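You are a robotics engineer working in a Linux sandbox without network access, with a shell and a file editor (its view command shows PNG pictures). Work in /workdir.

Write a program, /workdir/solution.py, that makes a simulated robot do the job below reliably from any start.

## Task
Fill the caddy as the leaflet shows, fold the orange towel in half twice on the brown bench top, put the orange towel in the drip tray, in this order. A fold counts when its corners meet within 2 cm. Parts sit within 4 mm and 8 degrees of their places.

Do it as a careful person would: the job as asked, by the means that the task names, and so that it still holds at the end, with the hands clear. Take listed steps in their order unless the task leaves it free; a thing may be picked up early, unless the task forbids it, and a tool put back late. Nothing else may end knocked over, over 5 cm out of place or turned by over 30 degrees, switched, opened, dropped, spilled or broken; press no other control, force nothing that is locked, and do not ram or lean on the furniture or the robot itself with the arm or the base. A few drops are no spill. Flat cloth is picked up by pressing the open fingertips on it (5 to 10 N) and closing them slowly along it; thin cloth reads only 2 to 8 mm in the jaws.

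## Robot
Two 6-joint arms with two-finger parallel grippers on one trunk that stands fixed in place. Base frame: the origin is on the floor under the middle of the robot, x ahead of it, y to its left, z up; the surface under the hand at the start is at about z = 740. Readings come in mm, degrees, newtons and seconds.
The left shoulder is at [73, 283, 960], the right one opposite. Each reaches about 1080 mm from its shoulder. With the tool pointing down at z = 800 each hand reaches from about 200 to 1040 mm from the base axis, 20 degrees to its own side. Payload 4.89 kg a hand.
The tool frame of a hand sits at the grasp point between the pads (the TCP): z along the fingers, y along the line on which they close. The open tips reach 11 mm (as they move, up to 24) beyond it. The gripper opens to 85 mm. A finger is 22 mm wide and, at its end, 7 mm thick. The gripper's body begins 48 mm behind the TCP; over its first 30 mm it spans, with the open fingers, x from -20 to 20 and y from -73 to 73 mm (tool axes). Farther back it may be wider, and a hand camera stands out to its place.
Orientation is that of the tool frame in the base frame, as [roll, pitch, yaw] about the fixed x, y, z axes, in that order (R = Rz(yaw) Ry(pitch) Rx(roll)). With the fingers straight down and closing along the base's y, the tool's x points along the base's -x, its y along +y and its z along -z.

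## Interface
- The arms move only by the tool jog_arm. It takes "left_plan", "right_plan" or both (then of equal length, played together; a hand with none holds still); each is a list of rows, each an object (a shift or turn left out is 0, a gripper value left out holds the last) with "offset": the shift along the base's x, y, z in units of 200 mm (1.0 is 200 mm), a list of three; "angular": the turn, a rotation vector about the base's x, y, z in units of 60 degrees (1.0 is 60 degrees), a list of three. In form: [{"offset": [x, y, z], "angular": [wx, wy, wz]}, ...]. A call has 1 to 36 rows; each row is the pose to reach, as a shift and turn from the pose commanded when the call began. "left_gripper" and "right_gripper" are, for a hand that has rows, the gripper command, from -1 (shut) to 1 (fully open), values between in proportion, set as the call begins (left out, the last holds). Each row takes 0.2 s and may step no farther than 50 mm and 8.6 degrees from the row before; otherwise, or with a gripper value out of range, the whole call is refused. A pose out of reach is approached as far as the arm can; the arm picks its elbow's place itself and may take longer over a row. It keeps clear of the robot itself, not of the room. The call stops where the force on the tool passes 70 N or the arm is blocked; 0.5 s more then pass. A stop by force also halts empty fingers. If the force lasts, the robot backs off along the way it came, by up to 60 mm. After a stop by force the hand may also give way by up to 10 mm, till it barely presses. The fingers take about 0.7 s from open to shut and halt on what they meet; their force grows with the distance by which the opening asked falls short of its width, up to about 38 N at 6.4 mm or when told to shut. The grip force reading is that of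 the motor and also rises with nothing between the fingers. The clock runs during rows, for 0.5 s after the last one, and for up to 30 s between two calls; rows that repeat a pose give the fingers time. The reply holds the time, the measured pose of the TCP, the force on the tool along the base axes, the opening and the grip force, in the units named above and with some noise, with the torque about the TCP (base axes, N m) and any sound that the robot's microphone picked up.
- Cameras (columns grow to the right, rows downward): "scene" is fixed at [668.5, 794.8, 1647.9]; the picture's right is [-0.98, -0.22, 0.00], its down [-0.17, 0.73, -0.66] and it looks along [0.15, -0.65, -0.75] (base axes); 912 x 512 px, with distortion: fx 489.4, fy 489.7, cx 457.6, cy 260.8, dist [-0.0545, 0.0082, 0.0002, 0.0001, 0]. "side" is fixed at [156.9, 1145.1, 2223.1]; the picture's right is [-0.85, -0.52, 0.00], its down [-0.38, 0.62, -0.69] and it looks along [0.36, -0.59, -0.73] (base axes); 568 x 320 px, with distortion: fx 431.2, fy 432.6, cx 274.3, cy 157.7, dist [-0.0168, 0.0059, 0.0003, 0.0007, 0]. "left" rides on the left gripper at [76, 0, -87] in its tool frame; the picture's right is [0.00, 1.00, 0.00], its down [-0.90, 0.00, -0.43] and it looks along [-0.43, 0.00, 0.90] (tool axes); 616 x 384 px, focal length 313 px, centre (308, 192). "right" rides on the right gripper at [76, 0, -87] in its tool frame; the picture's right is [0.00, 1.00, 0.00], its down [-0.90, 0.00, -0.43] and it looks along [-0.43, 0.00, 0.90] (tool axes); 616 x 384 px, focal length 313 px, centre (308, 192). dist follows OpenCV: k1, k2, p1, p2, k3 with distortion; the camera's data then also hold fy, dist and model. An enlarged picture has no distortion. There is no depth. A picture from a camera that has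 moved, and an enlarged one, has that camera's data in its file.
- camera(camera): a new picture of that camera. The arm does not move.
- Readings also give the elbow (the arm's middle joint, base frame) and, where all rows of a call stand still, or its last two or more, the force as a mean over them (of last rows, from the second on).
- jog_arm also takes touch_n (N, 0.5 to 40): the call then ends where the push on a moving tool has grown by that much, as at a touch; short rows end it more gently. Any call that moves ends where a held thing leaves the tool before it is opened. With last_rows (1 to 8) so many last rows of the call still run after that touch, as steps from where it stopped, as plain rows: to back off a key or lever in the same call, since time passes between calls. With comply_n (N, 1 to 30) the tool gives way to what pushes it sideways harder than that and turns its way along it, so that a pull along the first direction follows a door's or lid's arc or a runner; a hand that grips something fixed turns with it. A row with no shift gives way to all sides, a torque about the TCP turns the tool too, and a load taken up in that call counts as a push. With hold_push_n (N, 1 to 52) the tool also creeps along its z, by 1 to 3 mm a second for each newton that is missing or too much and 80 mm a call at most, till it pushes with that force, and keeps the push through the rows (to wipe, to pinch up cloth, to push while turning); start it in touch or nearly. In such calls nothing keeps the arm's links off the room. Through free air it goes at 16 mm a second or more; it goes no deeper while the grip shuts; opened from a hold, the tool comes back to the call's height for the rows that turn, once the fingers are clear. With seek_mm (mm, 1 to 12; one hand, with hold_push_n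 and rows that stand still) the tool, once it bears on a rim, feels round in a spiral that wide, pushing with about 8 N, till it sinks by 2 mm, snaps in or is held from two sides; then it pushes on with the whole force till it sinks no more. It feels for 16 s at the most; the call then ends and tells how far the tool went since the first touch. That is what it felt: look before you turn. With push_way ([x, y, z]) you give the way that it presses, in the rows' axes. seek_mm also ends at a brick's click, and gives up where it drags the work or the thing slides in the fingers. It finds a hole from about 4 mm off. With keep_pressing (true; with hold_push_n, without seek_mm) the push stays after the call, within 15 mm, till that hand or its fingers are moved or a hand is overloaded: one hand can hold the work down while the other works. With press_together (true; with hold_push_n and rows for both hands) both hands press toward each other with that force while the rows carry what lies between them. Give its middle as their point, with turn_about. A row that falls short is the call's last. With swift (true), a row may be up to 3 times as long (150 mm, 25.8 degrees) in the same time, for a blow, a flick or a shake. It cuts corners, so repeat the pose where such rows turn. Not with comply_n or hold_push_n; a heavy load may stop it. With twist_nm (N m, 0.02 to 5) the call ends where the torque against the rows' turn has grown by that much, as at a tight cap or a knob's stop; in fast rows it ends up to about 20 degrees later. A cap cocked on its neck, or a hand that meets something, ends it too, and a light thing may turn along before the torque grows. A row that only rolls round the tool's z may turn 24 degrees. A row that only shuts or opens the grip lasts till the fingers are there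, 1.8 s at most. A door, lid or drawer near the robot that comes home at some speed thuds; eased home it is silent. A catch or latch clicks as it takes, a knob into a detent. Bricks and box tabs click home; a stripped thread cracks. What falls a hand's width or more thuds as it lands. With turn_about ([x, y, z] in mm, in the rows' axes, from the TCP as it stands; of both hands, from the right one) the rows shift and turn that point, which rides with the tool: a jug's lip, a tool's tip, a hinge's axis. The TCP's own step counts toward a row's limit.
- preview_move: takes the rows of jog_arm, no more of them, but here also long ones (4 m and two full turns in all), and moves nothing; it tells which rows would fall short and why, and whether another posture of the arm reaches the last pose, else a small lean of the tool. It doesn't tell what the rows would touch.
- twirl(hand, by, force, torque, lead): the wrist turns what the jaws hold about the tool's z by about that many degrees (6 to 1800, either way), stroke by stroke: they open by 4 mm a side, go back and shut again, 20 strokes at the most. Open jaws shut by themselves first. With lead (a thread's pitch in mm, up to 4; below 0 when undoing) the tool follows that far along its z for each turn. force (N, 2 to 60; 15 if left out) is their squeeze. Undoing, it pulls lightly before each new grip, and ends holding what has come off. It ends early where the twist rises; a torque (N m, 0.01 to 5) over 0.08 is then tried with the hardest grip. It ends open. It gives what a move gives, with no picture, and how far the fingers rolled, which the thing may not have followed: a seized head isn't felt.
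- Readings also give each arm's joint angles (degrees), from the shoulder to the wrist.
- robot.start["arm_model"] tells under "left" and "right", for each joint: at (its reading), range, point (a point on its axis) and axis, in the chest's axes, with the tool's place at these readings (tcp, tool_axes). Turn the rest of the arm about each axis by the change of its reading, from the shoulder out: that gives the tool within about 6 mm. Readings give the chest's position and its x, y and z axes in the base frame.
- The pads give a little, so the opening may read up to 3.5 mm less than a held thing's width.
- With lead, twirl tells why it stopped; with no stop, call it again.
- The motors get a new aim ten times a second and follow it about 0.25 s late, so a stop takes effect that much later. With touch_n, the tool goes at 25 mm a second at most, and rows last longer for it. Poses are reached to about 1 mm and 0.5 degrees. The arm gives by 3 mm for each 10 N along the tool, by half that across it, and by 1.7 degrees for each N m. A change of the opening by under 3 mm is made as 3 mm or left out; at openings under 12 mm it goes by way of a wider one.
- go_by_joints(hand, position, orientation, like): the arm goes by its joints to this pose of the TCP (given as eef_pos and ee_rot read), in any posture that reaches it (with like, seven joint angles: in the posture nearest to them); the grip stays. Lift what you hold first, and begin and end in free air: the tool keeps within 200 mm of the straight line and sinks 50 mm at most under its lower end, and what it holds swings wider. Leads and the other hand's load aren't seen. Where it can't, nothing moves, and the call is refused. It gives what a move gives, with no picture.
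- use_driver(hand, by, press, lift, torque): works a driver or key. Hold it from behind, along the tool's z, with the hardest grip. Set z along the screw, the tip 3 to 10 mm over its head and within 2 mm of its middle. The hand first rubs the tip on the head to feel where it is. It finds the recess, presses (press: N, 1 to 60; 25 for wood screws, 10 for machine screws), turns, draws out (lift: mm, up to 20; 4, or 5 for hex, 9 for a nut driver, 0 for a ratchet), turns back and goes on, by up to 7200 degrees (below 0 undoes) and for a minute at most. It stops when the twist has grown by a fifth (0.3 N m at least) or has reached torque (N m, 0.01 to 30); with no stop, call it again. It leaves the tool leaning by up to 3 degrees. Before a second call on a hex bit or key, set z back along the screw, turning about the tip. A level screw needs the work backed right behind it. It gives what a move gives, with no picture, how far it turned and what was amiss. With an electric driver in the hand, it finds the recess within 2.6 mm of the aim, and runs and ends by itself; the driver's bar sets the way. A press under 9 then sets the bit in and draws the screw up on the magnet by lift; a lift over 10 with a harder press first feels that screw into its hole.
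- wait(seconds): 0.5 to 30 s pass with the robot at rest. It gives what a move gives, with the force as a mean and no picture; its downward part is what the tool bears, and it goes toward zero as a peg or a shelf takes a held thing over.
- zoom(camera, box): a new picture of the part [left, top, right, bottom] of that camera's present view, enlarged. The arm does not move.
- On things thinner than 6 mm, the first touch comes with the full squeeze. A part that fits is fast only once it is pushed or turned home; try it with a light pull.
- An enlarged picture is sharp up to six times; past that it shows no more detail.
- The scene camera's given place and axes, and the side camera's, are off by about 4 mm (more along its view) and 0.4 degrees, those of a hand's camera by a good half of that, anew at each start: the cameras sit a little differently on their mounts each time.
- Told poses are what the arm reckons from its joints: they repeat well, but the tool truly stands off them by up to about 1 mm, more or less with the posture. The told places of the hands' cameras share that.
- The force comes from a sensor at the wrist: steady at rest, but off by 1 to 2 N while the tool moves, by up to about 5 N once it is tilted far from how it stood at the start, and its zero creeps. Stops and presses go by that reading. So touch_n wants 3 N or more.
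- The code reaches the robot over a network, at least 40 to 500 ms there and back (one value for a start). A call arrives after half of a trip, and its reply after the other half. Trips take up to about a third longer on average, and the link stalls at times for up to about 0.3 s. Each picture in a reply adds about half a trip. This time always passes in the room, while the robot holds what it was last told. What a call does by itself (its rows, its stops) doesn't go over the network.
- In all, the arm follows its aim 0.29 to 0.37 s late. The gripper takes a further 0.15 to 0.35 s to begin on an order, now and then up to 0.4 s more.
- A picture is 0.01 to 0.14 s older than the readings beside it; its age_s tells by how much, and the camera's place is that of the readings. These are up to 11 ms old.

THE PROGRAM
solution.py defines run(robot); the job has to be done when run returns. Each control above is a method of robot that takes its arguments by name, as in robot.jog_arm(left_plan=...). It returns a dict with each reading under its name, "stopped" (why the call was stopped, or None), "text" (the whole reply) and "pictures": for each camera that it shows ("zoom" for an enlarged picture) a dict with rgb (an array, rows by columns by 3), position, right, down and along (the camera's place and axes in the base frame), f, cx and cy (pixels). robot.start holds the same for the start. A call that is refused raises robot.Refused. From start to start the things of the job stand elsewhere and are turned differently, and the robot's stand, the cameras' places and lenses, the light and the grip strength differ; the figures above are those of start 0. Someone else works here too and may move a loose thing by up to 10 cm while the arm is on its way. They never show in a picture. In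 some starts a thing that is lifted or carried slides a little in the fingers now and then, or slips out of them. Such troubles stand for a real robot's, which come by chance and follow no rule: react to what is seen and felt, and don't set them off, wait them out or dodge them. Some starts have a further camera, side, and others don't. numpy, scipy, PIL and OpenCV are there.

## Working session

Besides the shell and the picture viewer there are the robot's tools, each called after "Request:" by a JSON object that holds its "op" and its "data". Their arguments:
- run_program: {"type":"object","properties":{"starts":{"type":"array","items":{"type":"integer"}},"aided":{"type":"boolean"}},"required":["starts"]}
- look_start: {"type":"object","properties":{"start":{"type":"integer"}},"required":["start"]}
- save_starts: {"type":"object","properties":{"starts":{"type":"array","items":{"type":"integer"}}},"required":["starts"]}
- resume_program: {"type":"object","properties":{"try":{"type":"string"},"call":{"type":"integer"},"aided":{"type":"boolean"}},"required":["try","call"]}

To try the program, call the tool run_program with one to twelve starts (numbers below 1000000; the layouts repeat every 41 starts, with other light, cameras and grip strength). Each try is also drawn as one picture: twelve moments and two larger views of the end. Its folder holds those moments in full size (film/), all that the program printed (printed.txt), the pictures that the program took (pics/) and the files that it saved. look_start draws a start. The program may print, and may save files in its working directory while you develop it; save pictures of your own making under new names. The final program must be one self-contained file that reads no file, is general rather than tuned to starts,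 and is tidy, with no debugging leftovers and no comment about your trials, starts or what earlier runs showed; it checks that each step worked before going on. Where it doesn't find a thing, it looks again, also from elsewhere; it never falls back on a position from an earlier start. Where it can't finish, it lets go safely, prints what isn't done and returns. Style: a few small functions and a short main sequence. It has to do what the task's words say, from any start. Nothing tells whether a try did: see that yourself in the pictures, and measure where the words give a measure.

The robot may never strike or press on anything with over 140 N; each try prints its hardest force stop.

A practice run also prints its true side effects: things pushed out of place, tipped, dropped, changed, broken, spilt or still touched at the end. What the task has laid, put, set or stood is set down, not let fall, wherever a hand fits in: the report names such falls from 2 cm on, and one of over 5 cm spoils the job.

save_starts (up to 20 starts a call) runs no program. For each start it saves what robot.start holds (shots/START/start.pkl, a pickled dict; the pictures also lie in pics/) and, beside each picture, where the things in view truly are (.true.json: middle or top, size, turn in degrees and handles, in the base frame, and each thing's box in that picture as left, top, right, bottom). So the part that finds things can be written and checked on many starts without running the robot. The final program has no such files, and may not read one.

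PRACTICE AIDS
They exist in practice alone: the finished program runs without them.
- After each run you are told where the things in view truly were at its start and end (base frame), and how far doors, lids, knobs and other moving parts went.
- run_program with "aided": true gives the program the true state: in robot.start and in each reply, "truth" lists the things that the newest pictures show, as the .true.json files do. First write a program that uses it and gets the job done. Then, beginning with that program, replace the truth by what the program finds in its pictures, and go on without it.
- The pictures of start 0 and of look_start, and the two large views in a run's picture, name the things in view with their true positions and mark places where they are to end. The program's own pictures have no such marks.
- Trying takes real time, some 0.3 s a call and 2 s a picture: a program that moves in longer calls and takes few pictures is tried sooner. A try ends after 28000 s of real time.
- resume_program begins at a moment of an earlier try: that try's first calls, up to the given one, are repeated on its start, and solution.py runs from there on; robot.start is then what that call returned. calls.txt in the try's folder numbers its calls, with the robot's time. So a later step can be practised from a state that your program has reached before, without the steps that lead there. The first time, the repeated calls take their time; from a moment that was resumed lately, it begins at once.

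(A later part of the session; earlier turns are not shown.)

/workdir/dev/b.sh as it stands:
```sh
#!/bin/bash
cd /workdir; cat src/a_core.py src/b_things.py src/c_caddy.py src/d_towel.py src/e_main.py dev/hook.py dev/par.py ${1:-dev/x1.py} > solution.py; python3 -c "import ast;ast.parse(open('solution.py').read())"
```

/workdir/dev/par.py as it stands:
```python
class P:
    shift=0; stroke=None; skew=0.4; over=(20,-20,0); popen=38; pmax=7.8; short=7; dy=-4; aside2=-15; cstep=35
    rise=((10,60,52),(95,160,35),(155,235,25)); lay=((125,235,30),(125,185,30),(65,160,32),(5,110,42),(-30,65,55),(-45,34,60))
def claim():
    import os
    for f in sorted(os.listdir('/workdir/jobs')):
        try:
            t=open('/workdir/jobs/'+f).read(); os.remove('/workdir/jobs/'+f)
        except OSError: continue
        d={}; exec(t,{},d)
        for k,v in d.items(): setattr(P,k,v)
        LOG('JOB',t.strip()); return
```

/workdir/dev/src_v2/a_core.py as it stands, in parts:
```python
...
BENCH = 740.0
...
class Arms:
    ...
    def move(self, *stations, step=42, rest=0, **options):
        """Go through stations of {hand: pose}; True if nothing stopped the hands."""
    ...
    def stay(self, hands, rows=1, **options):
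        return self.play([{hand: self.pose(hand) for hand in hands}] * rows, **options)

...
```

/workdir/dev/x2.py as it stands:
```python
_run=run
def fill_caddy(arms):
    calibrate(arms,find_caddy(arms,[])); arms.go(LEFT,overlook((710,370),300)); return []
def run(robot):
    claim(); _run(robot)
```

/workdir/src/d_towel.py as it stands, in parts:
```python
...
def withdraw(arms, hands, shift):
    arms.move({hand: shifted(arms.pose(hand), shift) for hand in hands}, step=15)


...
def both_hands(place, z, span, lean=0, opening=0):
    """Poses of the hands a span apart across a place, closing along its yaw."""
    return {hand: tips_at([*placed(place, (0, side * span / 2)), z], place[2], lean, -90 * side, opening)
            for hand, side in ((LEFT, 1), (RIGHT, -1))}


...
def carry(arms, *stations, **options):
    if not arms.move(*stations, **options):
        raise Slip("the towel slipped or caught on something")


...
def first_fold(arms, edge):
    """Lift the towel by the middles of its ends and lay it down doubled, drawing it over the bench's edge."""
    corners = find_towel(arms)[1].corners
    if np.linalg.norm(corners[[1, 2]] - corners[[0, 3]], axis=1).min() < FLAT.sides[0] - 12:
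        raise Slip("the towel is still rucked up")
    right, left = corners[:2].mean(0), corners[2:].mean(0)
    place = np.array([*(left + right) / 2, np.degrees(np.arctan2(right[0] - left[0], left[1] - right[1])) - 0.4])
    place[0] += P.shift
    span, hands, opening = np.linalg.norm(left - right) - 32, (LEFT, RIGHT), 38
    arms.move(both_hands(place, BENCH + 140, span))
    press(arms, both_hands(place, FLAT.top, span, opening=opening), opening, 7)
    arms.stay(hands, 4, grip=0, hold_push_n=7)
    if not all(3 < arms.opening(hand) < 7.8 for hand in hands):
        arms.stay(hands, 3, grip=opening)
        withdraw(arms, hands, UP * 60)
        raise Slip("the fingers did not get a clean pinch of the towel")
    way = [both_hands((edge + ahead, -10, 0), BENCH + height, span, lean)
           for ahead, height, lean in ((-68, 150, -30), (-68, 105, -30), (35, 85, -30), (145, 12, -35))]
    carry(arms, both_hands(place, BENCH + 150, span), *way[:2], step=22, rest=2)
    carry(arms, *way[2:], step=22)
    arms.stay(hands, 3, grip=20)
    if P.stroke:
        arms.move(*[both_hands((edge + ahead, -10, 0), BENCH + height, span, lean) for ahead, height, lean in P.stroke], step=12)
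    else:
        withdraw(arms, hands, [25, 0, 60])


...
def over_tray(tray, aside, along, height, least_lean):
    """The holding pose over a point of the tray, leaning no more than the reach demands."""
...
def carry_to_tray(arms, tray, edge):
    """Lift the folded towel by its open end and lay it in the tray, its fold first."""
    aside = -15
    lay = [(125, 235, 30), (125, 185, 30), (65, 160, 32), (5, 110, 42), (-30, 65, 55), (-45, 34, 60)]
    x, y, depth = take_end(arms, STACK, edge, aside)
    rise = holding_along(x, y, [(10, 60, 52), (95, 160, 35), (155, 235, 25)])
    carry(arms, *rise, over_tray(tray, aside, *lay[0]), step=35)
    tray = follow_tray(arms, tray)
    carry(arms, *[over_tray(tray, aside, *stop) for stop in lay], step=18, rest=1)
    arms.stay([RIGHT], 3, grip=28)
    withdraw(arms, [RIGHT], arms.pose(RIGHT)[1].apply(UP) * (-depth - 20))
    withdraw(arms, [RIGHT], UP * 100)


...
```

```bash
cd /workdir; python3 - <<'F'
s=open('src/d_towel.py').read()
s=s.replace('''    place[0] += P.shift
''','')
s=s.replace('''    way = [both_hands((edge + ahead, -10, 0), BENCH + height, span, lean)
           for ahead, height, lean in ((-68, 150, -30), (-68, 105, -30), (35, 85, -30), (145, 12, -35))]
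    carry(arms, both_hands(place, BENCH + 150, span), *way[:2], step=22, rest=2)
    carry(arms, *way[2:], step=22)
    arms.stay(hands, 3, grip=20)
    if P.stroke:
        arms.move(*[both_hands((edge + ahead, -10, 0), BENCH + height, span, lean) for ahead, height, lean in P.stroke], step=12)
    else:
        withdraw(arms, hands, [25, 0, 60])
''','''    stops = (-68, 150, -30), (-68, 105, -30), (35, 85, -30), (145, 12, -35), (172, 16, -28), (180, 70, -22)
    way = [both_hands((edge + ahead, -10, 0), BENCH + height, span, lean) for ahead, height, lean in stops]
    carry(arms, both_hands(place, BENCH + 150, span), *way[:2], step=22, rest=2)
    carry(arms, *way[2:4], step=22)
    arms.stay(hands, 3, grip=20)
    arms.move(*way[4:], step=12)
''')
s=s.replace('''    carry(arms, *[over_tray(tray, aside, *stop) for stop in lay], step=18, rest=1)
''','''    carry(arms, *[over_tray(tray, aside, *stop) for stop in lay], step=18, rest=1)
    if P.drag: carry(arms, *[over_tray(tray, aside + dy, *stop) for dy, *stop in P.drag], step=10, rest=1)
''')
open('src/d_towel.py','w').write(s)
s=open('dev/par.py').read().replace('shift=0; stroke=None; ','drag=None; '); open('dev/par.py','w').write(s)
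F
dev/b.sh dev/x2.py; A="drag=[(0,-45,24,60),(0,-68,24,60)]"; B="drag=[(0,-45,24,60),(0,-72,24,60),(0,-50,24,60)]"; C="drag=[(0,-70,34,60)]"; dev/q.sh "$A" "$B" "$C" "$A" "$B" "$C" "$A" "$B" "$C"
```

```text
(no output)
```

Request:
{"op": "run_program", "data": {"starts": [177,139,149,164,135,166,167,176,173], "aided": true}}

```text
start 177: the program ran to its end; ended at 217 s after 102 calls; force stops 1, the hardest at 70 N; side effects: none; picture: runs/117_start177/film.png
truly, at the start (base frame, mm): mains filter middle [913.0, 262.0, 767.0], turned -87.0 degrees; grease tub middle [871.0, 525.0, 759.0], turned -106.0 degrees; blanking cap middle [848.0, 233.0, 750.0], turned -74.0 degrees; door catch middle [902.0, 346.0, 754.0], turned -75.0 degrees; sealed bearing middle [841.0, 348.0, 747.0], turned -82.0 degrees; thermostat middle [955.0, 501.0, 755.0], turned -69.0 degrees; tape reel middle [971.0, 369.0, 748.0], turned -74.0 degrees; motor brush middle [867.0, 439.0, 754.0], turned -102.0 degrees; orange towel middle [805.0, -15.0, 744.0], its own corners [[671.0, -225.0, 743.0], [944.0, -225.0, 743.0], [953.0, 192.0, 743.0], [657.0, 194.0, 744.0]], 99% lying open; brown bench top top [960.0, 0.0, 740.0], turned -90.0 degrees; drip top [783.0, -401.0, 744.0], turned -78.0 degrees; spares caddy middle [710.0, 370.0, 748.0], turned -90.0 degrees; drip tray middle [783.0, -401.0, 752.0], turned -78.0 degrees
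truly, at the end (base frame, mm): mains filter middle [913.0, 262.0, 767.0], turned -87.0 degrees; grease tub middle [871.0, 525.0, 759.0], turned -106.0 degrees; blanking cap middle [848.0, 233.0, 750.0], turned -74.0 degrees; door catch middle [902.0, 346.0, 754.0], turned -75.0 degrees; sealed bearing middle [841.0, 348.0, 747.0], turned -82.0 degrees; thermostat middle [955.0, 501.0, 755.0], turned -69.0 degrees; tape reel middle [971.0, 369.0, 748.0], turned -74.0 degrees; motor brush middle [867.0, 439.0, 754.0], turned -102.0 degrees; orange towel middle [784.0, -416.0, 756.0], its own corners [[698.0, -498.0, 747.0], [692.0, -492.0, 752.0], [693.0, -494.0, 759.0], [703.0, -498.0, 766.0]], 27% lying open; brown bench top top [960.0, 0.0, 740.0], turned -90.0 degrees; drip top [759.0, -416.0, 744.0], turned -79.0 degrees; drip tray middle [759.0, -416.0, 752.0], turned -79.0 degrees; spares caddy middle [710.0, 370.0, 748.0], turned -90.0 degrees
The caddy is filled and the folded towel lies in the tray.

start 139: the program ran to its end; ended at 250 s after 99 calls; force stops 0; side effects: none; picture: runs/117_start139/film.png
truly, at the start (base frame, mm): mains filter middle [899.0, 216.0, 767.0], turned -72.0 degrees; grease tub middle [847.0, 492.0, 759.0], turned -71.0 degrees; blanking cap middle [876.0, 280.0, 750.0], turned -80.0 degrees; door catch middle [1008.0, 267.0, 754.0], turned -76.0 degrees; sealed bearing middle [852.0, 347.0, 747.0], turned -70.0 degrees; thermostat middle [1008.0, 364.0, 755.0], turned -81.0 degrees; tape reel middle [916.0, 422.0, 748.0], turned -90.0 degrees; motor brush middle [952.0, 325.0, 754.0], turned -100.0 degrees; orange towel middle [805.0, -15.0, 744.0], its own corners [[671.0, -225.0, 743.0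], [944.0, -225.0, 743.0], [953.0, 192.0, 743.0], [657.0, 194.0, 744.0]], 99% lying open; brown bench top top [960.0, 0.0, 740.0], turned -90.0 degrees; drip top [824.0, -403.0, 744.0], turned -107.0 degrees; spares caddy middle [710.0, 370.0, 748.0], turned -90.0 degrees
truly, at the end (base frame, mm): mains filter middle [899.0, 216.0, 767.0], turned -72.0 degrees; grease tub middle [847.0, 492.0, 759.0], turned -71.0 degrees; blanking cap middle [876.0, 280.0, 750.0], turned -80.0 degrees; door catch middle [1008.0, 267.0, 754.0], turned -76.0 degrees; sealed bearing middle [852.0, 347.0, 747.0], turned -70.0 degrees; thermostat middle [1008.0, 364.0, 755.0], turned -81.0 degrees; tape reel middle [916.0, 422.0, 748.0], turned -90.0 degrees; motor brush middle [952.0, 325.0, 754.0], turned -100.0 degrees; orange towel middle [826.0, -413.0, 756.0], its own corners [[713.0, -449.0, 747.0], [709.0, -445.0, 752.0], [709.0, -444.0, 759.0], [718.0, -454.0, 767.0]], 26% lying open; brown bench top top [960.0, 0.0, 740.0], turned -90.0 degrees; drip top [793.0, -393.0, 744.0], turned -107.0 degrees; drip tray middle [793.0, -393.0, 752.0], turned -107.0 degrees; spares caddy middle [710.0, 370.0, 748.0], turned -90.0 degrees
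The caddy is filled and the folded towel lies in the tray.

start 149: the program ran to its end; ended at 200 s after 95 calls; force stops 0; side effects: none; picture: runs/117_start149/film.png
truly, at the start (base frame, mm): mains filter middle [991.0, 190.0, 767.0], turned -110.0 degrees; grease tub middle [871.0, 504.0, 759.0], turned -60.0 degrees; blanking cap middle [832.0, 266.0, 750.0], turned -104.0 degrees; door catch middle [964.0, 254.0, 754.0], turned -52.0 degrees; sealed bearing middle [870.0, 342.0, 747.0], turned -73.0 degrees; thermostat middle [943.0, 524.0, 755.0], turned -93.0 degrees; tape reel middle [984.0, 458.0, 748.0], turned -101.0 degrees; motor brush middle [921.0, 423.0, 754.0], turned -78.0 degrees; orange towel middle [805.0, -15.0, 744.0], its own corners [[671.0, -225.0, 743.0], [944.0, -225.0, 743.0], [953.0, 192.0, 743.0], [657.0, 194.0, 744.0]], 99% lying open; brown bench top top [960.0, 0.0, 740.0], turned -90.0 degrees; drip top [825.0, -419.0, 744.0], turned -76.0 degrees; spares caddy middle [710.0, 370.0, 748.0], turned -90.0 degrees
truly, at the end (base frame, mm): mains filter middle [991.0, 190.0, 767.0], turned -110.0 degrees; grease tub middle [871.0, 504.0, 759.0], turned -60.0 degrees; blanking cap middle [832.0, 266.0, 750.0], turned -104.0 degrees; door catch middle [964.0, 254.0, 754.0], turned -52.0 degrees; sealed bearing middle [870.0, 342.0, 747.0], turned -73.0 degrees; thermostat middle [943.0, 524.0, 755.0], turned -93.0 degrees; tape reel middle [984.0, 458.0, 748.0], turned -101.0 degrees; motor brush middle [921.0, 423.0, 754.0], turned -78.0 degrees; orange towel middle [832.0, -422.0, 755.0], its own corners [[752.0, -512.0, 747.0], [749.0, -512.0, 753.0], [747.0, -510.0, 759.0], [761.0, -513.0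, 766.0]], 27% lying open; brown bench top top [960.0, 0.0, 740.0], turned -90.0 degrees; drip top [824.0, -419.0, 744.0], turned -76.0 degrees; drip tray middle [824.0, -419.0, 752.0], turned -76.0 degrees; spares caddy middle [710.0, 370.0, 748.0], turned -90.0 degrees
The caddy is filled and the folded towel lies in the tray.

start 164: the program ran to its end; ended at 219 s after 96 calls; force stops 1, the hardest at 70 N; side effects: none; picture: runs/117_start164/film.png
truly, at the start (base frame, mm): mains filter middle [948.0, 212.0, 767.0], turned -92.0 degrees; grease tub middle [856.0, 494.0, 759.0], turned -75.0 degrees; blanking cap middle [892.0, 255.0, 750.0], turned -63.0 degrees; door catch middle [957.0, 272.0, 754.0], turned -80.0 degrees; sealed bearing middle [873.0, 339.0, 747.0], turned -87.0 degrees; thermostat middle [926.0, 515.0, 755.0], turned -87.0 degrees; tape reel middle [983.0, 448.0, 748.0], turned -86.0 degrees; motor brush middle [933.0, 344.0, 754.0], turned -79.0 degrees; orange towel middle [805.0, -15.0, 744.0], its own corners [[671.0, -225.0, 743.0], [944.0, -225.0, 743.0], [953.0, 192.0, 743.0], [657.0, 194.0, 744.0]], 99% lying open; brown bench top top [960.0, 0.0, 740.0], turned -90.0 degrees; drip top [861.0, -369.0, 744.0], turned -89.0 degrees; spares caddy middle [710.0, 370.0, 748.0], turned -90.0 degrees
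truly, at the end (base frame, mm): mains filter middle [948.0, 212.0, 767.0], turned -92.0 degrees; grease tub middle [856.0, 494.0, 759.0], turned -75.0 degrees; blanking cap middle [892.0, 255.0, 750.0], turned -63.0 degrees; door catch middle [957.0, 272.0, 754.0], turned -80.0 degrees; sealed bearing middle [873.0, 339.0, 747.0], turned -87.0 degrees; thermostat middle [926.0, 515.0, 755.0], turned -87.0 degrees; tape reel middle [983.0, 448.0, 748.0], turned -86.0 degrees; motor brush middle [933.0, 344.0, 754.0], turned -79.0 degrees; orange towel middle [841.0, -378.0, 755.0], its own corners [[740.0, -442.0, 747.0], [738.0, -444.0, 753.0], [740.0, -441.0, 759.0], [751.0, -448.0, 767.0]], 26% lying open; brown bench top top [960.0, 0.0, 740.0], turned -90.0 degrees; drip top [839.0, -370.0, 744.0], turned -89.0 degrees; drip tray middle [839.0, -370.0, 752.0], turned -89.0 degrees; spares caddy middle [710.0, 370.0, 748.0], turned -90.0 degrees
The caddy is filled and the folded towel lies in the tray.

start 135: the program ran to its end; ended at 217 s after 95 calls; force stops 0; side effects: none; picture: runs/117_start135/film.png
truly, at the start (base frame, mm): mains filter middle [935.0, 248.0, 767.0], turned -50.0 degrees; grease tub middle [850.0, 507.0, 759.0], turned -89.0 degrees; blanking cap middle [845.0, 281.0, 750.0], turned -83.0 degrees; door catch middle [937.0, 321.0, 754.0], turned -82.0 degrees; sealed bearing middle [843.0, 349.0, 747.0], turned -67.0 degrees; thermostat middle [1050.0, 487.0, 755.0], turned -91.0 degrees; tape reel middle [989.0, 395.0, 748.0], turned -101.0 degrees; motor brush middle [840.0, 449.0, 754.0], turned -99.0 degrees; orange towel middle [805.0, -15.0, 744.0], its own corners [[671.0, -225.0, 743.0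], [944.0, -225.0, 743.0], [953.0, 192.0, 743.0], [657.0, 194.0, 744.0]], 99% lying open; brown bench top top [960.0, 0.0, 740.0], turned -90.0 degrees; drip top [898.0, -391.0, 744.0], turned -77.0 degrees; spares caddy middle [710.0, 370.0, 748.0], turned -90.0 degrees
truly, at the end (base frame, mm): mains filter middle [935.0, 248.0, 767.0], turned -50.0 degrees; grease tub middle [850.0, 507.0, 759.0], turned -89.0 degrees; blanking cap middle [845.0, 281.0, 750.0], turned -83.0 degrees; door catch middle [937.0, 321.0, 754.0], turned -82.0 degrees; sealed bearing middle [843.0, 349.0, 747.0], turned -67.0 degrees; thermostat middle [1050.0, 487.0, 755.0], turned -91.0 degrees; tape reel middle [989.0, 395.0, 748.0], turned -101.0 degrees; motor brush middle [840.0, 449.0, 754.0], turned -99.0 degrees; orange towel middle [891.0, -406.0, 756.0], its own corners [[799.0, -482.0, 747.0], [796.0, -481.0, 752.0], [796.0, -482.0, 758.0], [809.0, -487.0, 766.0]], 26% lying open; brown bench top top [960.0, 0.0, 740.0], turned -90.0 degrees; drip top [861.0, -404.0, 744.0], turned -78.0 degrees; drip tray middle [861.0, -404.0, 752.0], turned -78.0 degrees; spares caddy middle [710.0, 370.0, 748.0], turned -90.0 degrees
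The caddy is filled and the folded towel lies in the tray.

start 166: the program ran to its end; ended at 238 s after 108 calls; force stops 0; side effects: none; picture: runs/117_start166/film.png
truly, at the start (base frame, mm): mains filter middle [871.0, 218.0, 767.0], turned -57.0 degrees; grease tub middle [856.0, 482.0, 759.0], turned -77.0 degrees; blanking cap middle [942.0, 262.0, 750.0], turned -57.0 degrees; door catch middle [1003.0, 261.0, 754.0], turned -66.0 degrees; sealed bearing middle [852.0, 337.0, 747.0], turned -75.0 degrees; thermostat middle [1011.0, 439.0, 755.0], turned -83.0 degrees; tape reel middle [931.0, 340.0, 748.0], turned -81.0 degrees; motor brush middle [896.0, 409.0, 754.0], turned -99.0 degrees; orange towel middle [805.0, -15.0, 744.0], its own corners [[671.0, -225.0, 743.0], [944.0, -225.0, 743.0], [953.0, 192.0, 743.0], [657.0, 194.0, 744.0]], 99% lying open; brown bench top top [960.0, 0.0, 740.0], turned -90.0 degrees; drip top [850.0, -425.0, 744.0], turned -69.0 degrees; spares caddy middle [710.0, 370.0, 748.0], turned -90.0 degrees; drip tray middle [850.0, -425.0, 752.0], turned -69.0 degrees
truly, at the end (base frame, mm): mains filter middle [871.0, 218.0, 767.0], turned -57.0 degrees; grease tub middle [856.0, 482.0, 759.0], turned -77.0 degrees; blanking cap middle [942.0, 262.0, 750.0], turned -57.0 degrees; door catch middle [1003.0, 261.0, 754.0], turned -66.0 degrees; sealed bearing middle [852.0, 337.0, 747.0], turned -75.0 degrees; thermostat middle [1011.0, 439.0, 755.0], turned -83.0 degrees; tape reel middle [931.0, 340.0, 748.0], turned -81.0 degrees; motor brush middle [896.0, 409.0, 754.0], turned -99.0 degrees; orange towel middle [859.0, -432.0, 756.0], its own corners [[789.0, -528.0, 747.0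], [783.0, -527.0, 752.0], [783.0, -528.0, 758.0], [796.0, -531.0, 766.0]], 27% lying open; brown bench top top [960.0, 0.0, 740.0], turned -90.0 degrees; drip top [849.0, -425.0, 744.0], turned -69.0 degrees; drip tray middle [849.0, -425.0, 752.0], turned -69.0 degrees; spares caddy middle [710.0, 370.0, 748.0], turned -90.0 degrees
The caddy is filled and the folded towel lies in the tray.

start 167: the program ran to its end; ended at 230 s after 112 calls; force stops 0; side effects: none; picture: runs/117_start167/film.png
truly, at the start (base frame, mm): mains filter middle [1014.0, 225.0, 767.0], turned -74.0 degrees; grease tub middle [875.0, 498.0, 759.0], turned -72.0 degrees; blanking cap middle [872.0, 220.0, 750.0], turned -103.0 degrees; door catch middle [935.0, 240.0, 754.0], turned -97.0 degrees; sealed bearing middle [849.0, 332.0, 747.0], turned -89.0 degrees; thermostat middle [1054.0, 509.0, 755.0], turned -103.0 degrees; tape reel middle [951.0, 389.0, 748.0], turned -46.0 degrees; motor brush middle [843.0, 426.0, 754.0], turned -60.0 degrees; orange towel middle [805.0, -15.0, 744.0], its own corners [[671.0, -225.0, 743.0], [944.0, -225.0, 743.0], [953.0, 192.0, 743.0], [657.0, 194.0, 744.0]], 99% lying open; brown bench top top [960.0, 0.0, 740.0], turned -90.0 degrees; drip top [890.0, -392.0, 744.0], turned -112.0 degrees; spares caddy middle [710.0, 370.0, 748.0], turned -90.0 degrees
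truly, at the end (base frame, mm): mains filter middle [1014.0, 225.0, 767.0], turned -74.0 degrees; grease tub middle [875.0, 498.0, 759.0], turned -72.0 degrees; blanking cap middle [872.0, 220.0, 750.0], turned -103.0 degrees; door catch middle [935.0, 240.0, 754.0], turned -97.0 degrees; sealed bearing middle [849.0, 332.0, 747.0], turned -89.0 degrees; thermostat middle [1054.0, 509.0, 755.0], turned -103.0 degrees; tape reel middle [951.0, 389.0, 748.0], turned -46.0 degrees; motor brush middle [843.0, 426.0, 754.0], turned -60.0 degrees; orange towel middle [892.0, -399.0, 755.0], its own corners [[777.0, -426.0, 747.0], [772.0, -423.0, 753.0], [771.0, -419.0, 759.0], [779.0, -429.0, 766.0]], 27% lying open; brown bench top top [960.0, 0.0, 740.0], turned -90.0 degrees; drip top [889.0, -391.0, 744.0], turned -112.0 degrees; spares caddy middle [710.0, 370.0, 748.0], turned -90.0 degrees; drip tray middle [889.0, -391.0, 752.0], turned -112.0 degrees
The caddy is filled and the folded towel lies in the tray.

start 176: the program ran to its end; ended at 209 s after 97 calls; force stops 0; side effects: none; picture: runs/117_start176/film.png
truly, at the start (base frame, mm): mains filter middle [935.0, 248.0, 767.0], turned -50.0 degrees; grease tub middle [850.0, 507.0, 759.0], turned -89.0 degrees; blanking cap middle [845.0, 281.0, 750.0], turned -83.0 degrees; door catch middle [937.0, 321.0, 754.0], turned -82.0 degrees; sealed bearing middle [843.0, 349.0, 747.0], turned -67.0 degrees; thermostat middle [1050.0, 487.0, 755.0], turned -91.0 degrees; tape reel middle [989.0, 395.0, 748.0], turned -101.0 degrees; motor brush middle [840.0, 449.0, 754.0], turned -99.0 degrees; orange towel middle [805.0, -15.0, 744.0], its own corners [[671.0, -225.0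, 743.0], [944.0, -225.0, 743.0], [953.0, 192.0, 743.0], [657.0, 194.0, 744.0]], 99% lying open; brown bench top top [960.0, 0.0, 740.0], turned -90.0 degrees; drip top [898.0, -391.0, 744.0], turned -77.0 degrees; spares caddy middle [710.0, 370.0, 748.0], turned -90.0 degrees
truly, at the end (base frame, mm): mains filter middle [935.0, 248.0, 767.0], turned -50.0 degrees; grease tub middle [850.0, 507.0, 759.0], turned -89.0 degrees; blanking cap middle [845.0, 281.0, 750.0], turned -83.0 degrees; door catch middle [937.0, 321.0, 754.0], turned -82.0 degrees; sealed bearing middle [843.0, 349.0, 747.0], turned -67.0 degrees; thermostat middle [1050.0, 487.0, 755.0], turned -91.0 degrees; tape reel middle [989.0, 395.0, 748.0], turned -101.0 degrees; motor brush middle [840.0, 449.0, 754.0], turned -99.0 degrees; orange towel middle [892.0, -401.0, 756.0], its own corners [[809.0, -490.0, 747.0], [806.0, -489.0, 753.0], [804.0, -484.0, 759.0], [816.0, -488.0, 766.0]], 26% lying open; brown bench top top [960.0, 0.0, 740.0], turned -90.0 degrees; drip top [862.0, -399.0, 744.0], turned -78.0 degrees; drip tray middle [862.0, -399.0, 752.0], turned -78.0 degrees; spares caddy middle [710.0, 370.0, 748.0], turned -90.0 degrees
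The caddy is filled and the folded towel lies in the tray.

start 173: the program ran to its end; ended at 218 s after 95 calls; force stops 0; side effects: none; picture: runs/117_start173/film.png
truly, at the start (base frame, mm): mains filter middle [967.0, 231.0, 767.0], turned -54.0 degrees; grease tub middle [878.0, 500.0, 759.0], turned -78.0 degrees; blanking cap middle [834.0, 274.0, 750.0], turned -89.0 degrees; door catch middle [921.0, 302.0, 754.0], turned -110.0 degrees; sealed bearing middle [857.0, 334.0, 747.0], turned -85.0 degrees; thermostat middle [954.0, 514.0, 755.0], turned -97.0 degrees; tape reel middle [948.0, 384.0, 748.0], turned -107.0 degrees; motor brush middle [835.0, 410.0, 754.0], turned -71.0 degrees; orange towel middle [805.0, -15.0, 744.0], its own corners [[671.0, -225.0, 743.0], [944.0, -225.0, 743.0], [953.0, 192.0, 743.0], [657.0, 194.0, 744.0]], 99% lying open; brown bench top top [960.0, 0.0, 740.0], turned -90.0 degrees; drip top [820.0, -398.0, 744.0], turned -79.0 degrees; spares caddy middle [710.0, 370.0, 748.0], turned -90.0 degrees; drip tray middle [820.0, -398.0, 752.0], turned -79.0 degrees
truly, at the end (base frame, mm): mains filter middle [967.0, 231.0, 767.0], turned -54.0 degrees; grease tub middle [878.0, 500.0, 759.0], turned -78.0 degrees; blanking cap middle [834.0, 274.0, 750.0], turned -89.0 degrees; door catch middle [921.0, 302.0, 754.0], turned -110.0 degrees; sealed bearing middle [857.0, 334.0, 747.0], turned -85.0 degrees; thermostat middle [954.0, 514.0, 755.0], turned -97.0 degrees; tape reel middle [948.0, 384.0, 748.0], turned -107.0 degrees; motor brush middle [835.0, 410.0, 754.0], turned -71.0 degrees; orange towel middle [814.0, -413.0, 755.0], its own corners [[722.0, -488.0, 747.0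], [719.0, -488.0, 753.0], [719.0, -487.0, 759.0], [728.0, -490.0, 766.0]], 26% lying open; brown bench top top [960.0, 0.0, 740.0], turned -90.0 degrees; drip top [784.0, -417.0, 744.0], turned -81.0 degrees; drip tray middle [784.0, -417.0, 752.0], turned -81.0 degrees; spares caddy middle [710.0, 370.0, 748.0], turned -90.0 degrees
The caddy is filled and the folded towel lies in the tray.
```

```bash
cd /workdir; python3 dev/ts.py
```

```text
117_start135 drag=[(0,-45,24,60),(0,-68,24,60)] g3.9/4.5 F1 0,0 -1,-1 top764 e g5.1 | F2 -4,5 -10,8 -6,4 (13) e e g8.4 | TR -3,2 -3,1 9,-7 (14) top772
117_start139 drag=[(0,-45,24,60),(0,-72,24,60),(0,-50,24,60)] g4.5/4.5 F1 -1,0 -3,-1 top764 e g5.1 | F2 -3,4 -9,10 -8,3 (13) e e g9.3 | TR -5,3 -5,4 6,-3 (13) top778
117_start149 drag=[(0,-70,34,60)] g4.9/4.3 F1 1,-2 -4,-2 top765 e g5.5 | F2 -1,1 -9,6 2,-2 (14) e e g10.4 | TR -3,1 -4,3 9,-3 (14) top772
117_start164 drag=[(0,-45,24,60),(0,-72,24,60),(0,-50,24,60)] g4.5/4.5 F1 -1,1 -4,-1 top754 e g5.2 | F2 -3,1 -9,5 -5,-1 (10) e e g9.4 {# 202 stopped in row 9 (right hand): the force on the tool passed its limit at 70 N (the r} {! carry_to_tray the towel slipped or caught on something}
117_start166 drag=[(0,-70,34,60)] g4.3/4.3 F1 -1,-1 -2,-1 top763 e g5.8 | F2 -3,4 -11,8 -8,2 (14) e e e g9.7 | TR -5,3 -6,2 5,-5 (14) top775
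117_start167 drag=[(0,-70,34,60)] g4.4/4.4 F1 -1,0 -3,-1 top753 e g5.5 | F2 -3,2 -12,8 -9,3 (14) e e e g9.7 | TR -6,1 -8,4 3,-2 (13) top775
117_start173 drag=[(0,-45,24,60),(0,-68,24,60)] g4.9/4.3 F1 0,0 -2,-1 top760 e g5.6 | F2 -3,1 -10,6 -7,0 (12) e e g10.1 | TR -3,1 -3,2 6,-3 (9) top771
117_start176 drag=[(0,-45,24,60),(0,-68,24,60)] g3.8/3.8 F1 0,-2 -3,-1 top763 e g4.9 | F2 -1,2 -8,11 -2,1 (14) e e g9.1 | TR -3,2 -4,7 7,0 (13) top774
117_start177 drag=[(0,-45,24,60),(0,-72,24,60),(0,-50,24,60)] g4.0/4.0 F1 -1,-1 -1,0 top761 e g4.4 | F2 -7,9 -13,12 -11,4 (18) e e g8.8 {# 201 stopped in row 8 (right hand): the force on the tool passed its limit at 70 N (the r} {! carry_to_tray the towel slipped or caught on something}
```

```bash
cd /workdir && cat src/d_towel.py && cat dev/par.py && cat dev/final.sh && cat dev/b.sh && cat dev/q.sh
```

```text
# ---------------------------------------------------------------- seeing the towel and the tray

# sides: the short and the long one. top: the level of the upper face. fill: least share of its box in its colour.
Shape = namedtuple("Shape", "sides top fill", defaults=[0.8])
FLAT, STRIP, STACK = Shape((300, 422), BENCH + 5), Shape((154, 426), BENCH + 11), Shape((157, 206), BENCH + 23)
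TRAY = Shape((230, 290), BENCH + 25, 0.3)
TRAY_FLOOR = BENCH + 4

# corners: near right, far right, far left, near left. size: along and across the yaw. fill: share of its box.
Patch = namedtuple("Patch", "corners place size fill")


def orange(hues):
    return (hues[..., 0] > 0.38) & (hues[..., 1] < -0.25)


def green(hues):
    return hues[..., 0] < -0.15


def patch(eye, colour, middle, z, half=(330, 380), bridge=23):
    """The largest patch of a colour on the level z within an area, or None."""
    view, grid = eye.plan((*middle, 0), half, z)
    mask = colour(tones(cv2.GaussianBlur(view, (0, 0), 1))).astype("u1")
    mask = cv2.morphologyEx(mask, cv2.MORPH_CLOSE, np.ones((bridge, bridge)))
    contours = cv2.findContours(mask, cv2.RETR_EXTERNAL, cv2.CHAIN_APPROX_NONE)[0]
    contour = max(contours, key=cv2.contourArea, default=None)
    if contour is None or cv2.contourArea(contour) < 6000:
        return None
    rim = grid[contour[:, 0, 1], contour[:, 0, 0]]
    centre, _, yaw = cv2.minAreaRect(rim.astype("f4"))
    place = np.array([*centre, wrap(yaw, 90)])
    own = local(place, rim)
    size = np.ptp(own, axis=0)
    corners = []
    for side in np.array([[-1, -1], [1, -1], [1, 1], [-1, 1]]):
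        near = np.linalg.norm(own - own[(own @ side).argmax()], axis=1) < 30
        corners.append(side * np.percentile(own[near] * side, 75, axis=0))
    return Patch(placed(place, corners), place, size, cv2.contourArea(contour) / size.prod())


def matches(seen, shape, tolerance=18):
    return seen is not None and seen.fill > shape.fill and np.abs(np.sort(seen.size) - shape.sides).max() < tolerance


def lookout(arms, middle):
    """A picture of the bench around a point, from the left hand standing beside it."""
    return arms.look(LEFT, tips_at([middle[0], middle[1] + 200, BENCH + 340], -90, 10), [68, 0, 548, 384], grip=85)


def front_edge(arms):
    """The x of the bench's front edge."""
    view, grid = lookout(arms, (780, 0)).plan((600, 0, 0), (90, 150), BENCH)
    blueness = cv2.GaussianBlur(np.median(tones(view)[..., 1], axis=1), (1, 5), 0).ravel()
    return grid[np.gradient(blueness).argmin(), 0, 0]


def find_towel(arms):
    """The shape and the patch of the towel on the bench; corners that do not meet spoil its outline."""
    for middle in (780, 0), (780, -130), (700, 100), (820, -60):
        eye = lookout(arms, middle)
        for shape in FLAT, STRIP, STACK:
            towel = patch(eye, orange, middle, shape.top)
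            if matches(towel, shape, 40 if shape is FLAT else 18):
                return shape, towel
    raise Trouble("the towel is not seen to lie on the bench flat or neatly folded")


def find_end(arms, shape, expected, depth=330):
    """The place of the middle of the towel's end that points at the robot."""
    for shift in (0, 0), (60, -80):
        towel = patch(lookout(arms, np.add(expected[:2], shift)), orange, expected[:2], shape.top, (depth, 250))
        if towel is not None:
            along = local(towel.place, towel.corners[[0, 3]])[:, 0].min()
            return np.array([*placed(towel.place, (along, 0)), towel.place[2]])
    raise Slip("the towel's end is not where it should be")


def find_tray(arms):
    """The tray's place and the patch of the towel in or beside it, if any."""
    middles = [(810, -400), (810, -550), (700, -300), (950, -300)]
    for _ in range(6):
        middle = middles.pop(0)
        eye = arms.look(RIGHT, overlook(middle, 380), grip=85)
        tray = patch(eye, green, middle, TRAY.top)
        if matches(tray, TRAY, 10):
            return tray.place, patch(eye, orange, tray.place[:2], STACK.top, (200, 180))
        if tray is not None:
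            middles.insert(0, tray.place[:2] - (20, 0))
        if not middles:
            break
    raise Trouble("the drip tray was not found")


def follow_tray(arms, place):
    """The tray's place anew if the left hand sees that it has been moved."""
    tray = patch(lookout(arms, (780, -30)), green, place[:2], (BENCH + TRAY.top) / 2, bridge=61)
    return tray.place if matches(tray, TRAY, 50) and np.hypot(*(tray.place - place)[:2]) > 15 else place


# ---------------------------------------------------------------- handling cloth

RIGHT_AT_REST = tips_at((560, -420, 980), -20, 10)
WORK_LINE = -60


def press(arms, poses, opening, force):
    """Set open fingertips on the cloth at {hand: pose} and push down."""
    arms.move({hand: shifted(pose, UP * 50) for hand, pose in poses.items()}, grip=opening)
    arms.move({hand: shifted(pose, UP * 4) for hand, pose in poses.items()}, rest=1)
    arms.stay(poses, 8, hold_push_n=force)


def withdraw(arms, hands, shift):
    arms.move({hand: shifted(arms.pose(hand), shift) for hand in hands}, step=15)


def slide(arms, shape, spots, way):
    """Push the towel along a way of places under open fingertips, set on it at {hand: distance along its yaw}."""
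    def hands(place, z):
        return {hand: tips_at([*placed(place, (along, 0)), z], place[2], opening=85) for hand, along in spots.items()}

    arms.move(hands(way[0], BENCH + 130))
    press(arms, hands(way[0], shape.top), 85, 5)
    level = np.mean([arms.pose(hand)[0][2] for hand in spots]) - tip_reach(85)
    arms.move(*[hands(place, level) for place in way[1:]], hold_push_n=5)
    withdraw(arms, spots, UP * 70)
    arms.go(RIGHT, RIGHT_AT_REST)


def both_hands(place, z, span, lean=0, opening=0):
    """Poses of the hands a span apart across a place, closing along its yaw."""
    return {hand: tips_at([*placed(place, (0, side * span / 2)), z], place[2], lean, -90 * side, opening)
            for hand, side in ((LEFT, 1), (RIGHT, -1))}


def holding(x, y, height, lean, heading=0):
    """The right hand's pose with one finger under the cloth and the other on it."""
    return {RIGHT: tips_at([x, y, BENCH + height], heading, lean, -90)}


def holding_along(x, y, way):
    """Such poses for stops given as (distance ahead of x, height, lean, heading)."""
    return [holding(x + ahead, y, *rest) for ahead, *rest in way]


def carry(arms, *stations, **options):
    if not arms.move(*stations, **options):
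        raise Slip("the towel slipped or caught on something")


def take_end(arms, shape, edge, aside):
    """Slide the towel's near end out over the bench's edge and grip it by its faces.

    Returns the fingertips' x and y, and how far onto the cloth they reach."""
    goal = np.array([edge - 23, WORK_LINE, 0])
    for tries_left in 3, 2, 1, 0:
        end = find_end(arms, shape, goal)
        if (np.abs(end - goal) < (4, 25, 4)).all():
            break
        if not tries_left:
            raise Trouble("the towel could not be slid to the bench's edge")
        slide(arms, shape, {RIGHT: 85}, np.linspace(end, goal, 2 + int(np.linalg.norm(goal - end) / 8)))
    x, y, thickness = edge - 1.5, end[1] + aside, shape.top - BENCH
    height, opening = thickness / 2 + 1.5, thickness + 47
    approach = holding(x - 60, y, height + 110, 35), holding(x - 55, y, height, 73)
    arms.move(*approach, grip=opening)
    arms.move(holding(x, y, height, 73), step=10, rest=1)
    arms.stay([RIGHT], grip=0)
    if not 0.33 < arms.opening(RIGHT) / thickness < 0.65:
        arms.stay([RIGHT], 3, grip=opening)
        arms.move(*approach[::-1], step=15)
        raise Slip("the fingers did not get all layers of the towel")
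    return x, y, x - end[0]


def let_go(arms):
    """Set down on the bench whatever a hand still holds, and bring the hands clear."""
    over, down = {}, {}
    for hand in arms.shut:
        position, rotation = arms.pose(hand)
        upright = Rotation.align_vectors([-UP], [rotation.apply(UP)])[0] * rotation
        x, y = np.clip(position[0], 720, 880), position[1]
        over[hand] = np.array([x, y, max(position[2], BENCH + 80)]), upright
        down[hand] = np.array([x, y, BENCH + 35]), upright
    if over:
        arms.move(over, step=25)
        arms.move(down, touch_n=4)
        arms.stay(down, 3, grip=70)
        withdraw(arms, down, UP * 120)
    arms.go(RIGHT, RIGHT_AT_REST)


# ---------------------------------------------------------------- folding the towel and putting it away

def smooth(arms, towel):
    """Draw the near corners toward the robot, each by as much as its end of the towel is rucked up."""
    widths = np.linalg.norm(towel.corners[[1, 2]] - towel.corners[[0, 3]], axis=1)
    back, poses, pulls = about("z", towel.place[2]).apply([-1, 0, 0]), {}, {}
    for hand, corner, width, side in zip((RIGHT, LEFT), towel.corners[[0, 3]], widths, (-1, 1)):
        spot = placed((*corner, towel.place[2]), (25, -25 * side))
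        poses[hand] = tips_at([*spot, FLAT.top], towel.place[2], 0, -90 * side, 10)
        pulls[hand] = back * (FLAT.sides[0] - width + 11)
    arms.move({hand: shifted(pose, UP * 140) for hand, pose in poses.items()})
    press(arms, poses, 10, 4)
    arms.move({hand: shifted(arms.pose(hand), pull) for hand, pull in pulls.items()}, step=5, hold_push_n=4)
    withdraw(arms, poses, UP * 60)
    arms.go(RIGHT, RIGHT_AT_REST)


def first_fold(arms, edge):
    """Lift the towel by the middles of its ends and lay it down doubled, drawing it over the bench's edge."""
    corners = find_towel(arms)[1].corners
    if np.linalg.norm(corners[[1, 2]] - corners[[0, 3]], axis=1).min() < FLAT.sides[0] - 12:
        raise Slip("the towel is still rucked up")
    right, left = corners[:2].mean(0), corners[2:].mean(0)
    place = np.array([*(left + right) / 2, np.degrees(np.arctan2(right[0] - left[0], left[1] - right[1])) - 0.4])
    span, hands, opening = np.linalg.norm(left - right) - 32, (LEFT, RIGHT), 38
    arms.move(both_hands(place, BENCH + 140, span))
    press(arms, both_hands(place, FLAT.top, span, opening=opening), opening, 7)
    arms.stay(hands, 4, grip=0, hold_push_n=7)
    if not all(3 < arms.opening(hand) < 7.8 for hand in hands):
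        arms.stay(hands, 3, grip=opening)
        withdraw(arms, hands, UP * 60)
        raise Slip("the fingers did not get a clean pinch of the towel")
    stops = (-68, 150, -30), (-68, 105, -30), (35, 85, -30), (145, 12, -35), (172, 16, -28), (180, 70, -22)
    way = [both_hands((edge + ahead, -10, 0), BENCH + height, span, lean) for ahead, height, lean in stops]
    carry(arms, both_hands(place, BENCH + 150, span), *way[:2], step=22, rest=2)
    carry(arms, *way[2:4], step=22)
    arms.stay(hands, 3, grip=20)
    arms.move(*way[4:], step=12)


def turn_strip(arms, strip, edge):
    """Turn the doubled towel under both hands, till one end points at the robot and the open side lies to the right."""
    start, goal = strip.place - (0, 0, 90), np.array([edge - 27 + strip.size[1] / 2, WORK_LINE, 0])
    beyond = goal + P.over
    way = [start + (beyond - start) * (min(1.5 * share, 1), share ** 3, share) for share in np.linspace(0, 1, 25)]
    slide(arms, STRIP, {LEFT: -115, RIGHT: 105}, [*way, *np.linspace(beyond, goal, 5)[1:]])


def second_fold(arms, edge):
    """Hang the doubled towel up by one end, trail it out on the bench and bring that end back over the other.

    Drawing it in over the bench's edge keeps its two layers together."""
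    aside = -5
    x, y, depth = take_end(arms, STRIP, edge, aside)
    free = STRIP.sides[1] - depth
    rise = [(0, 60, 50), (-25, 210, 20), (-45, free + 3, 0, 10)]
    lower = [(-45, 205, 0, 10)]
    trail = [(15, 195, 0, 10), (155, 200, 0, 3), (free - 84, 185, 8)]
    for way in rise, lower, trail:
        carry(arms, *holding_along(x, y, way), step=25, rest=3)
    x, y = find_end(arms, STRIP, (edge - 23, WORK_LINE), 193)[:2] + (depth - 7, aside + P.dy)
    carry(arms, *holding_along(x, y, [(160, 175, 15), (68, 115, 40), (12, 55, 58), (0, 27, 72)]), step=25, rest=1)
    arms.stay([RIGHT], 3, grip=18)
    withdraw(arms, [RIGHT], [-depth - 30, 0, 8])
    arms.move(holding(x - 70, y, 150, 35))


def fold_towel(arms, edge):
    """Fold the towel twice, going by the shape that each step is seen to leave."""
    for _ in range(8):
        shape, towel = find_towel(arms)
        if shape is STACK:
            return
        with suppress(Slip):
            if shape is FLAT:
                smooth(arms, towel)
                first_fold(arms, edge)
            elif towel.size[0] < towel.size[1]:
                turn_strip(arms, towel, edge)
            else:
                second_fold(arms, edge)
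        let_go(arms)
    raise Trouble("the towel did not come to lie folded twice")


def over_tray(tray, aside, along, height, least_lean):
    """The holding pose over a point of the tray, leaning no more than the reach demands."""
    for lean in range(least_lean, 61, 3):
        station = holding(*placed(tray, (along, aside)), TRAY_FLOOR - BENCH + height, lean, tray[2])
        if in_reach(RIGHT, station[RIGHT]):
            return station
    raise Trouble("the drip tray is out of reach")


def carry_to_tray(arms, tray, edge):
    """Lift the folded towel by its open end and lay it in the tray, its fold first."""
    aside = -15
    lay = [(125, 235, 30), (125, 185, 30), (65, 160, 32), (5, 110, 42), (-30, 65, 55), (-45, 34, 60)]
    x, y, depth = take_end(arms, STACK, edge, aside)
    rise = holding_along(x, y, [(10, 60, 52), (95, 160, 35), (155, 235, 25)])
    carry(arms, *rise, over_tray(tray, aside, *lay[0]), step=35)
    tray = follow_tray(arms, tray)
    carry(arms, *[over_tray(tray, aside, *stop) for stop in lay], step=18, rest=1)
    if P.drag: carry(arms, *[over_tray(tray, aside + dy, *stop) for dy, *stop in P.drag], step=10, rest=1)
    arms.stay([RIGHT], 3, grip=28)
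    withdraw(arms, [RIGHT], arms.pose(RIGHT)[1].apply(UP) * (-depth - 20))
    withdraw(arms, [RIGHT], UP * 100)


def put_in_tray(arms, edge):
    for _ in range(4):
        tray, towel = find_tray(arms)
        arms.go(RIGHT, RIGHT_AT_REST)
        if towel is not None and (np.abs(local(tray, towel.corners)) < np.flip(TRAY.sides) / 2 + 10).all():
            if matches(towel, STACK):
                return
            raise Trouble("the towel lies in the drip tray, but is no longer neatly folded")
        if find_towel(arms)[0] is not STACK:
            fold_towel(arms, edge)
        with suppress(Slip):
            carry_to_tray(arms, tray, edge)
        let_go(arms)
    raise Trouble("the towel is not seen to lie in the drip tray")
class P:
    drag=None; skew=0.4; over=(20,-20,0); popen=38; pmax=7.8; short=7; dy=-4; aside2=-15; cstep=35
    rise=((10,60,52),(95,160,35),(155,235,25)); lay=((125,235,30),(125,185,30),(65,160,32),(5,110,42),(-30,65,55),(-45,34,60))
def claim():
    import os
    for f in sorted(os.listdir('/workdir/jobs')):
        try:
            t=open('/workdir/jobs/'+f).read(); os.remove('/workdir/jobs/'+f)
        except OSError: continue
        d={}; exec(t,{},d)
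        for k,v in d.items(): setattr(P,k,v)
        LOG('JOB',t.strip()); return
#!/bin/bash
cd /workdir; python3 - <<'F'
parts=[open(f'src/{n}.py').read().strip('\n') for n in ('a_core','b_things','c_caddy','d_towel','e_main')]
s='\n\n\n'.join(parts)+'\n'; open('solution.py','w').write(s)
import ast,re; t=ast.parse(s)
names=[n.name for n in ast.walk(t) if isinstance(n,(ast.FunctionDef,ast.ClassDef))]+re.findall(r'\b[A-Z][A-Z_]{2,}\b',s)
print('lines',s.count('\n'),'long',[i+1 for i,l in enumerate(s.split('\n')) if len(l)>120],'unused',{n for n in names if len(re.findall(r'\b'+n+r'\b',s))<2})
F
#!/bin/bash
cd /workdir; cat src/a_core.py src/b_things.py src/c_caddy.py src/d_towel.py src/e_main.py dev/hook.py dev/par.py ${1:-dev/x1.py} > solution.py; python3 -c "import ast;ast.parse(open('solution.py').read())"
#!/bin/bash
rm -f /workdir/jobs/*; i=10; for j in "$@"; do echo "$j" > /workdir/jobs/$i; i=$((i+1)); done
```

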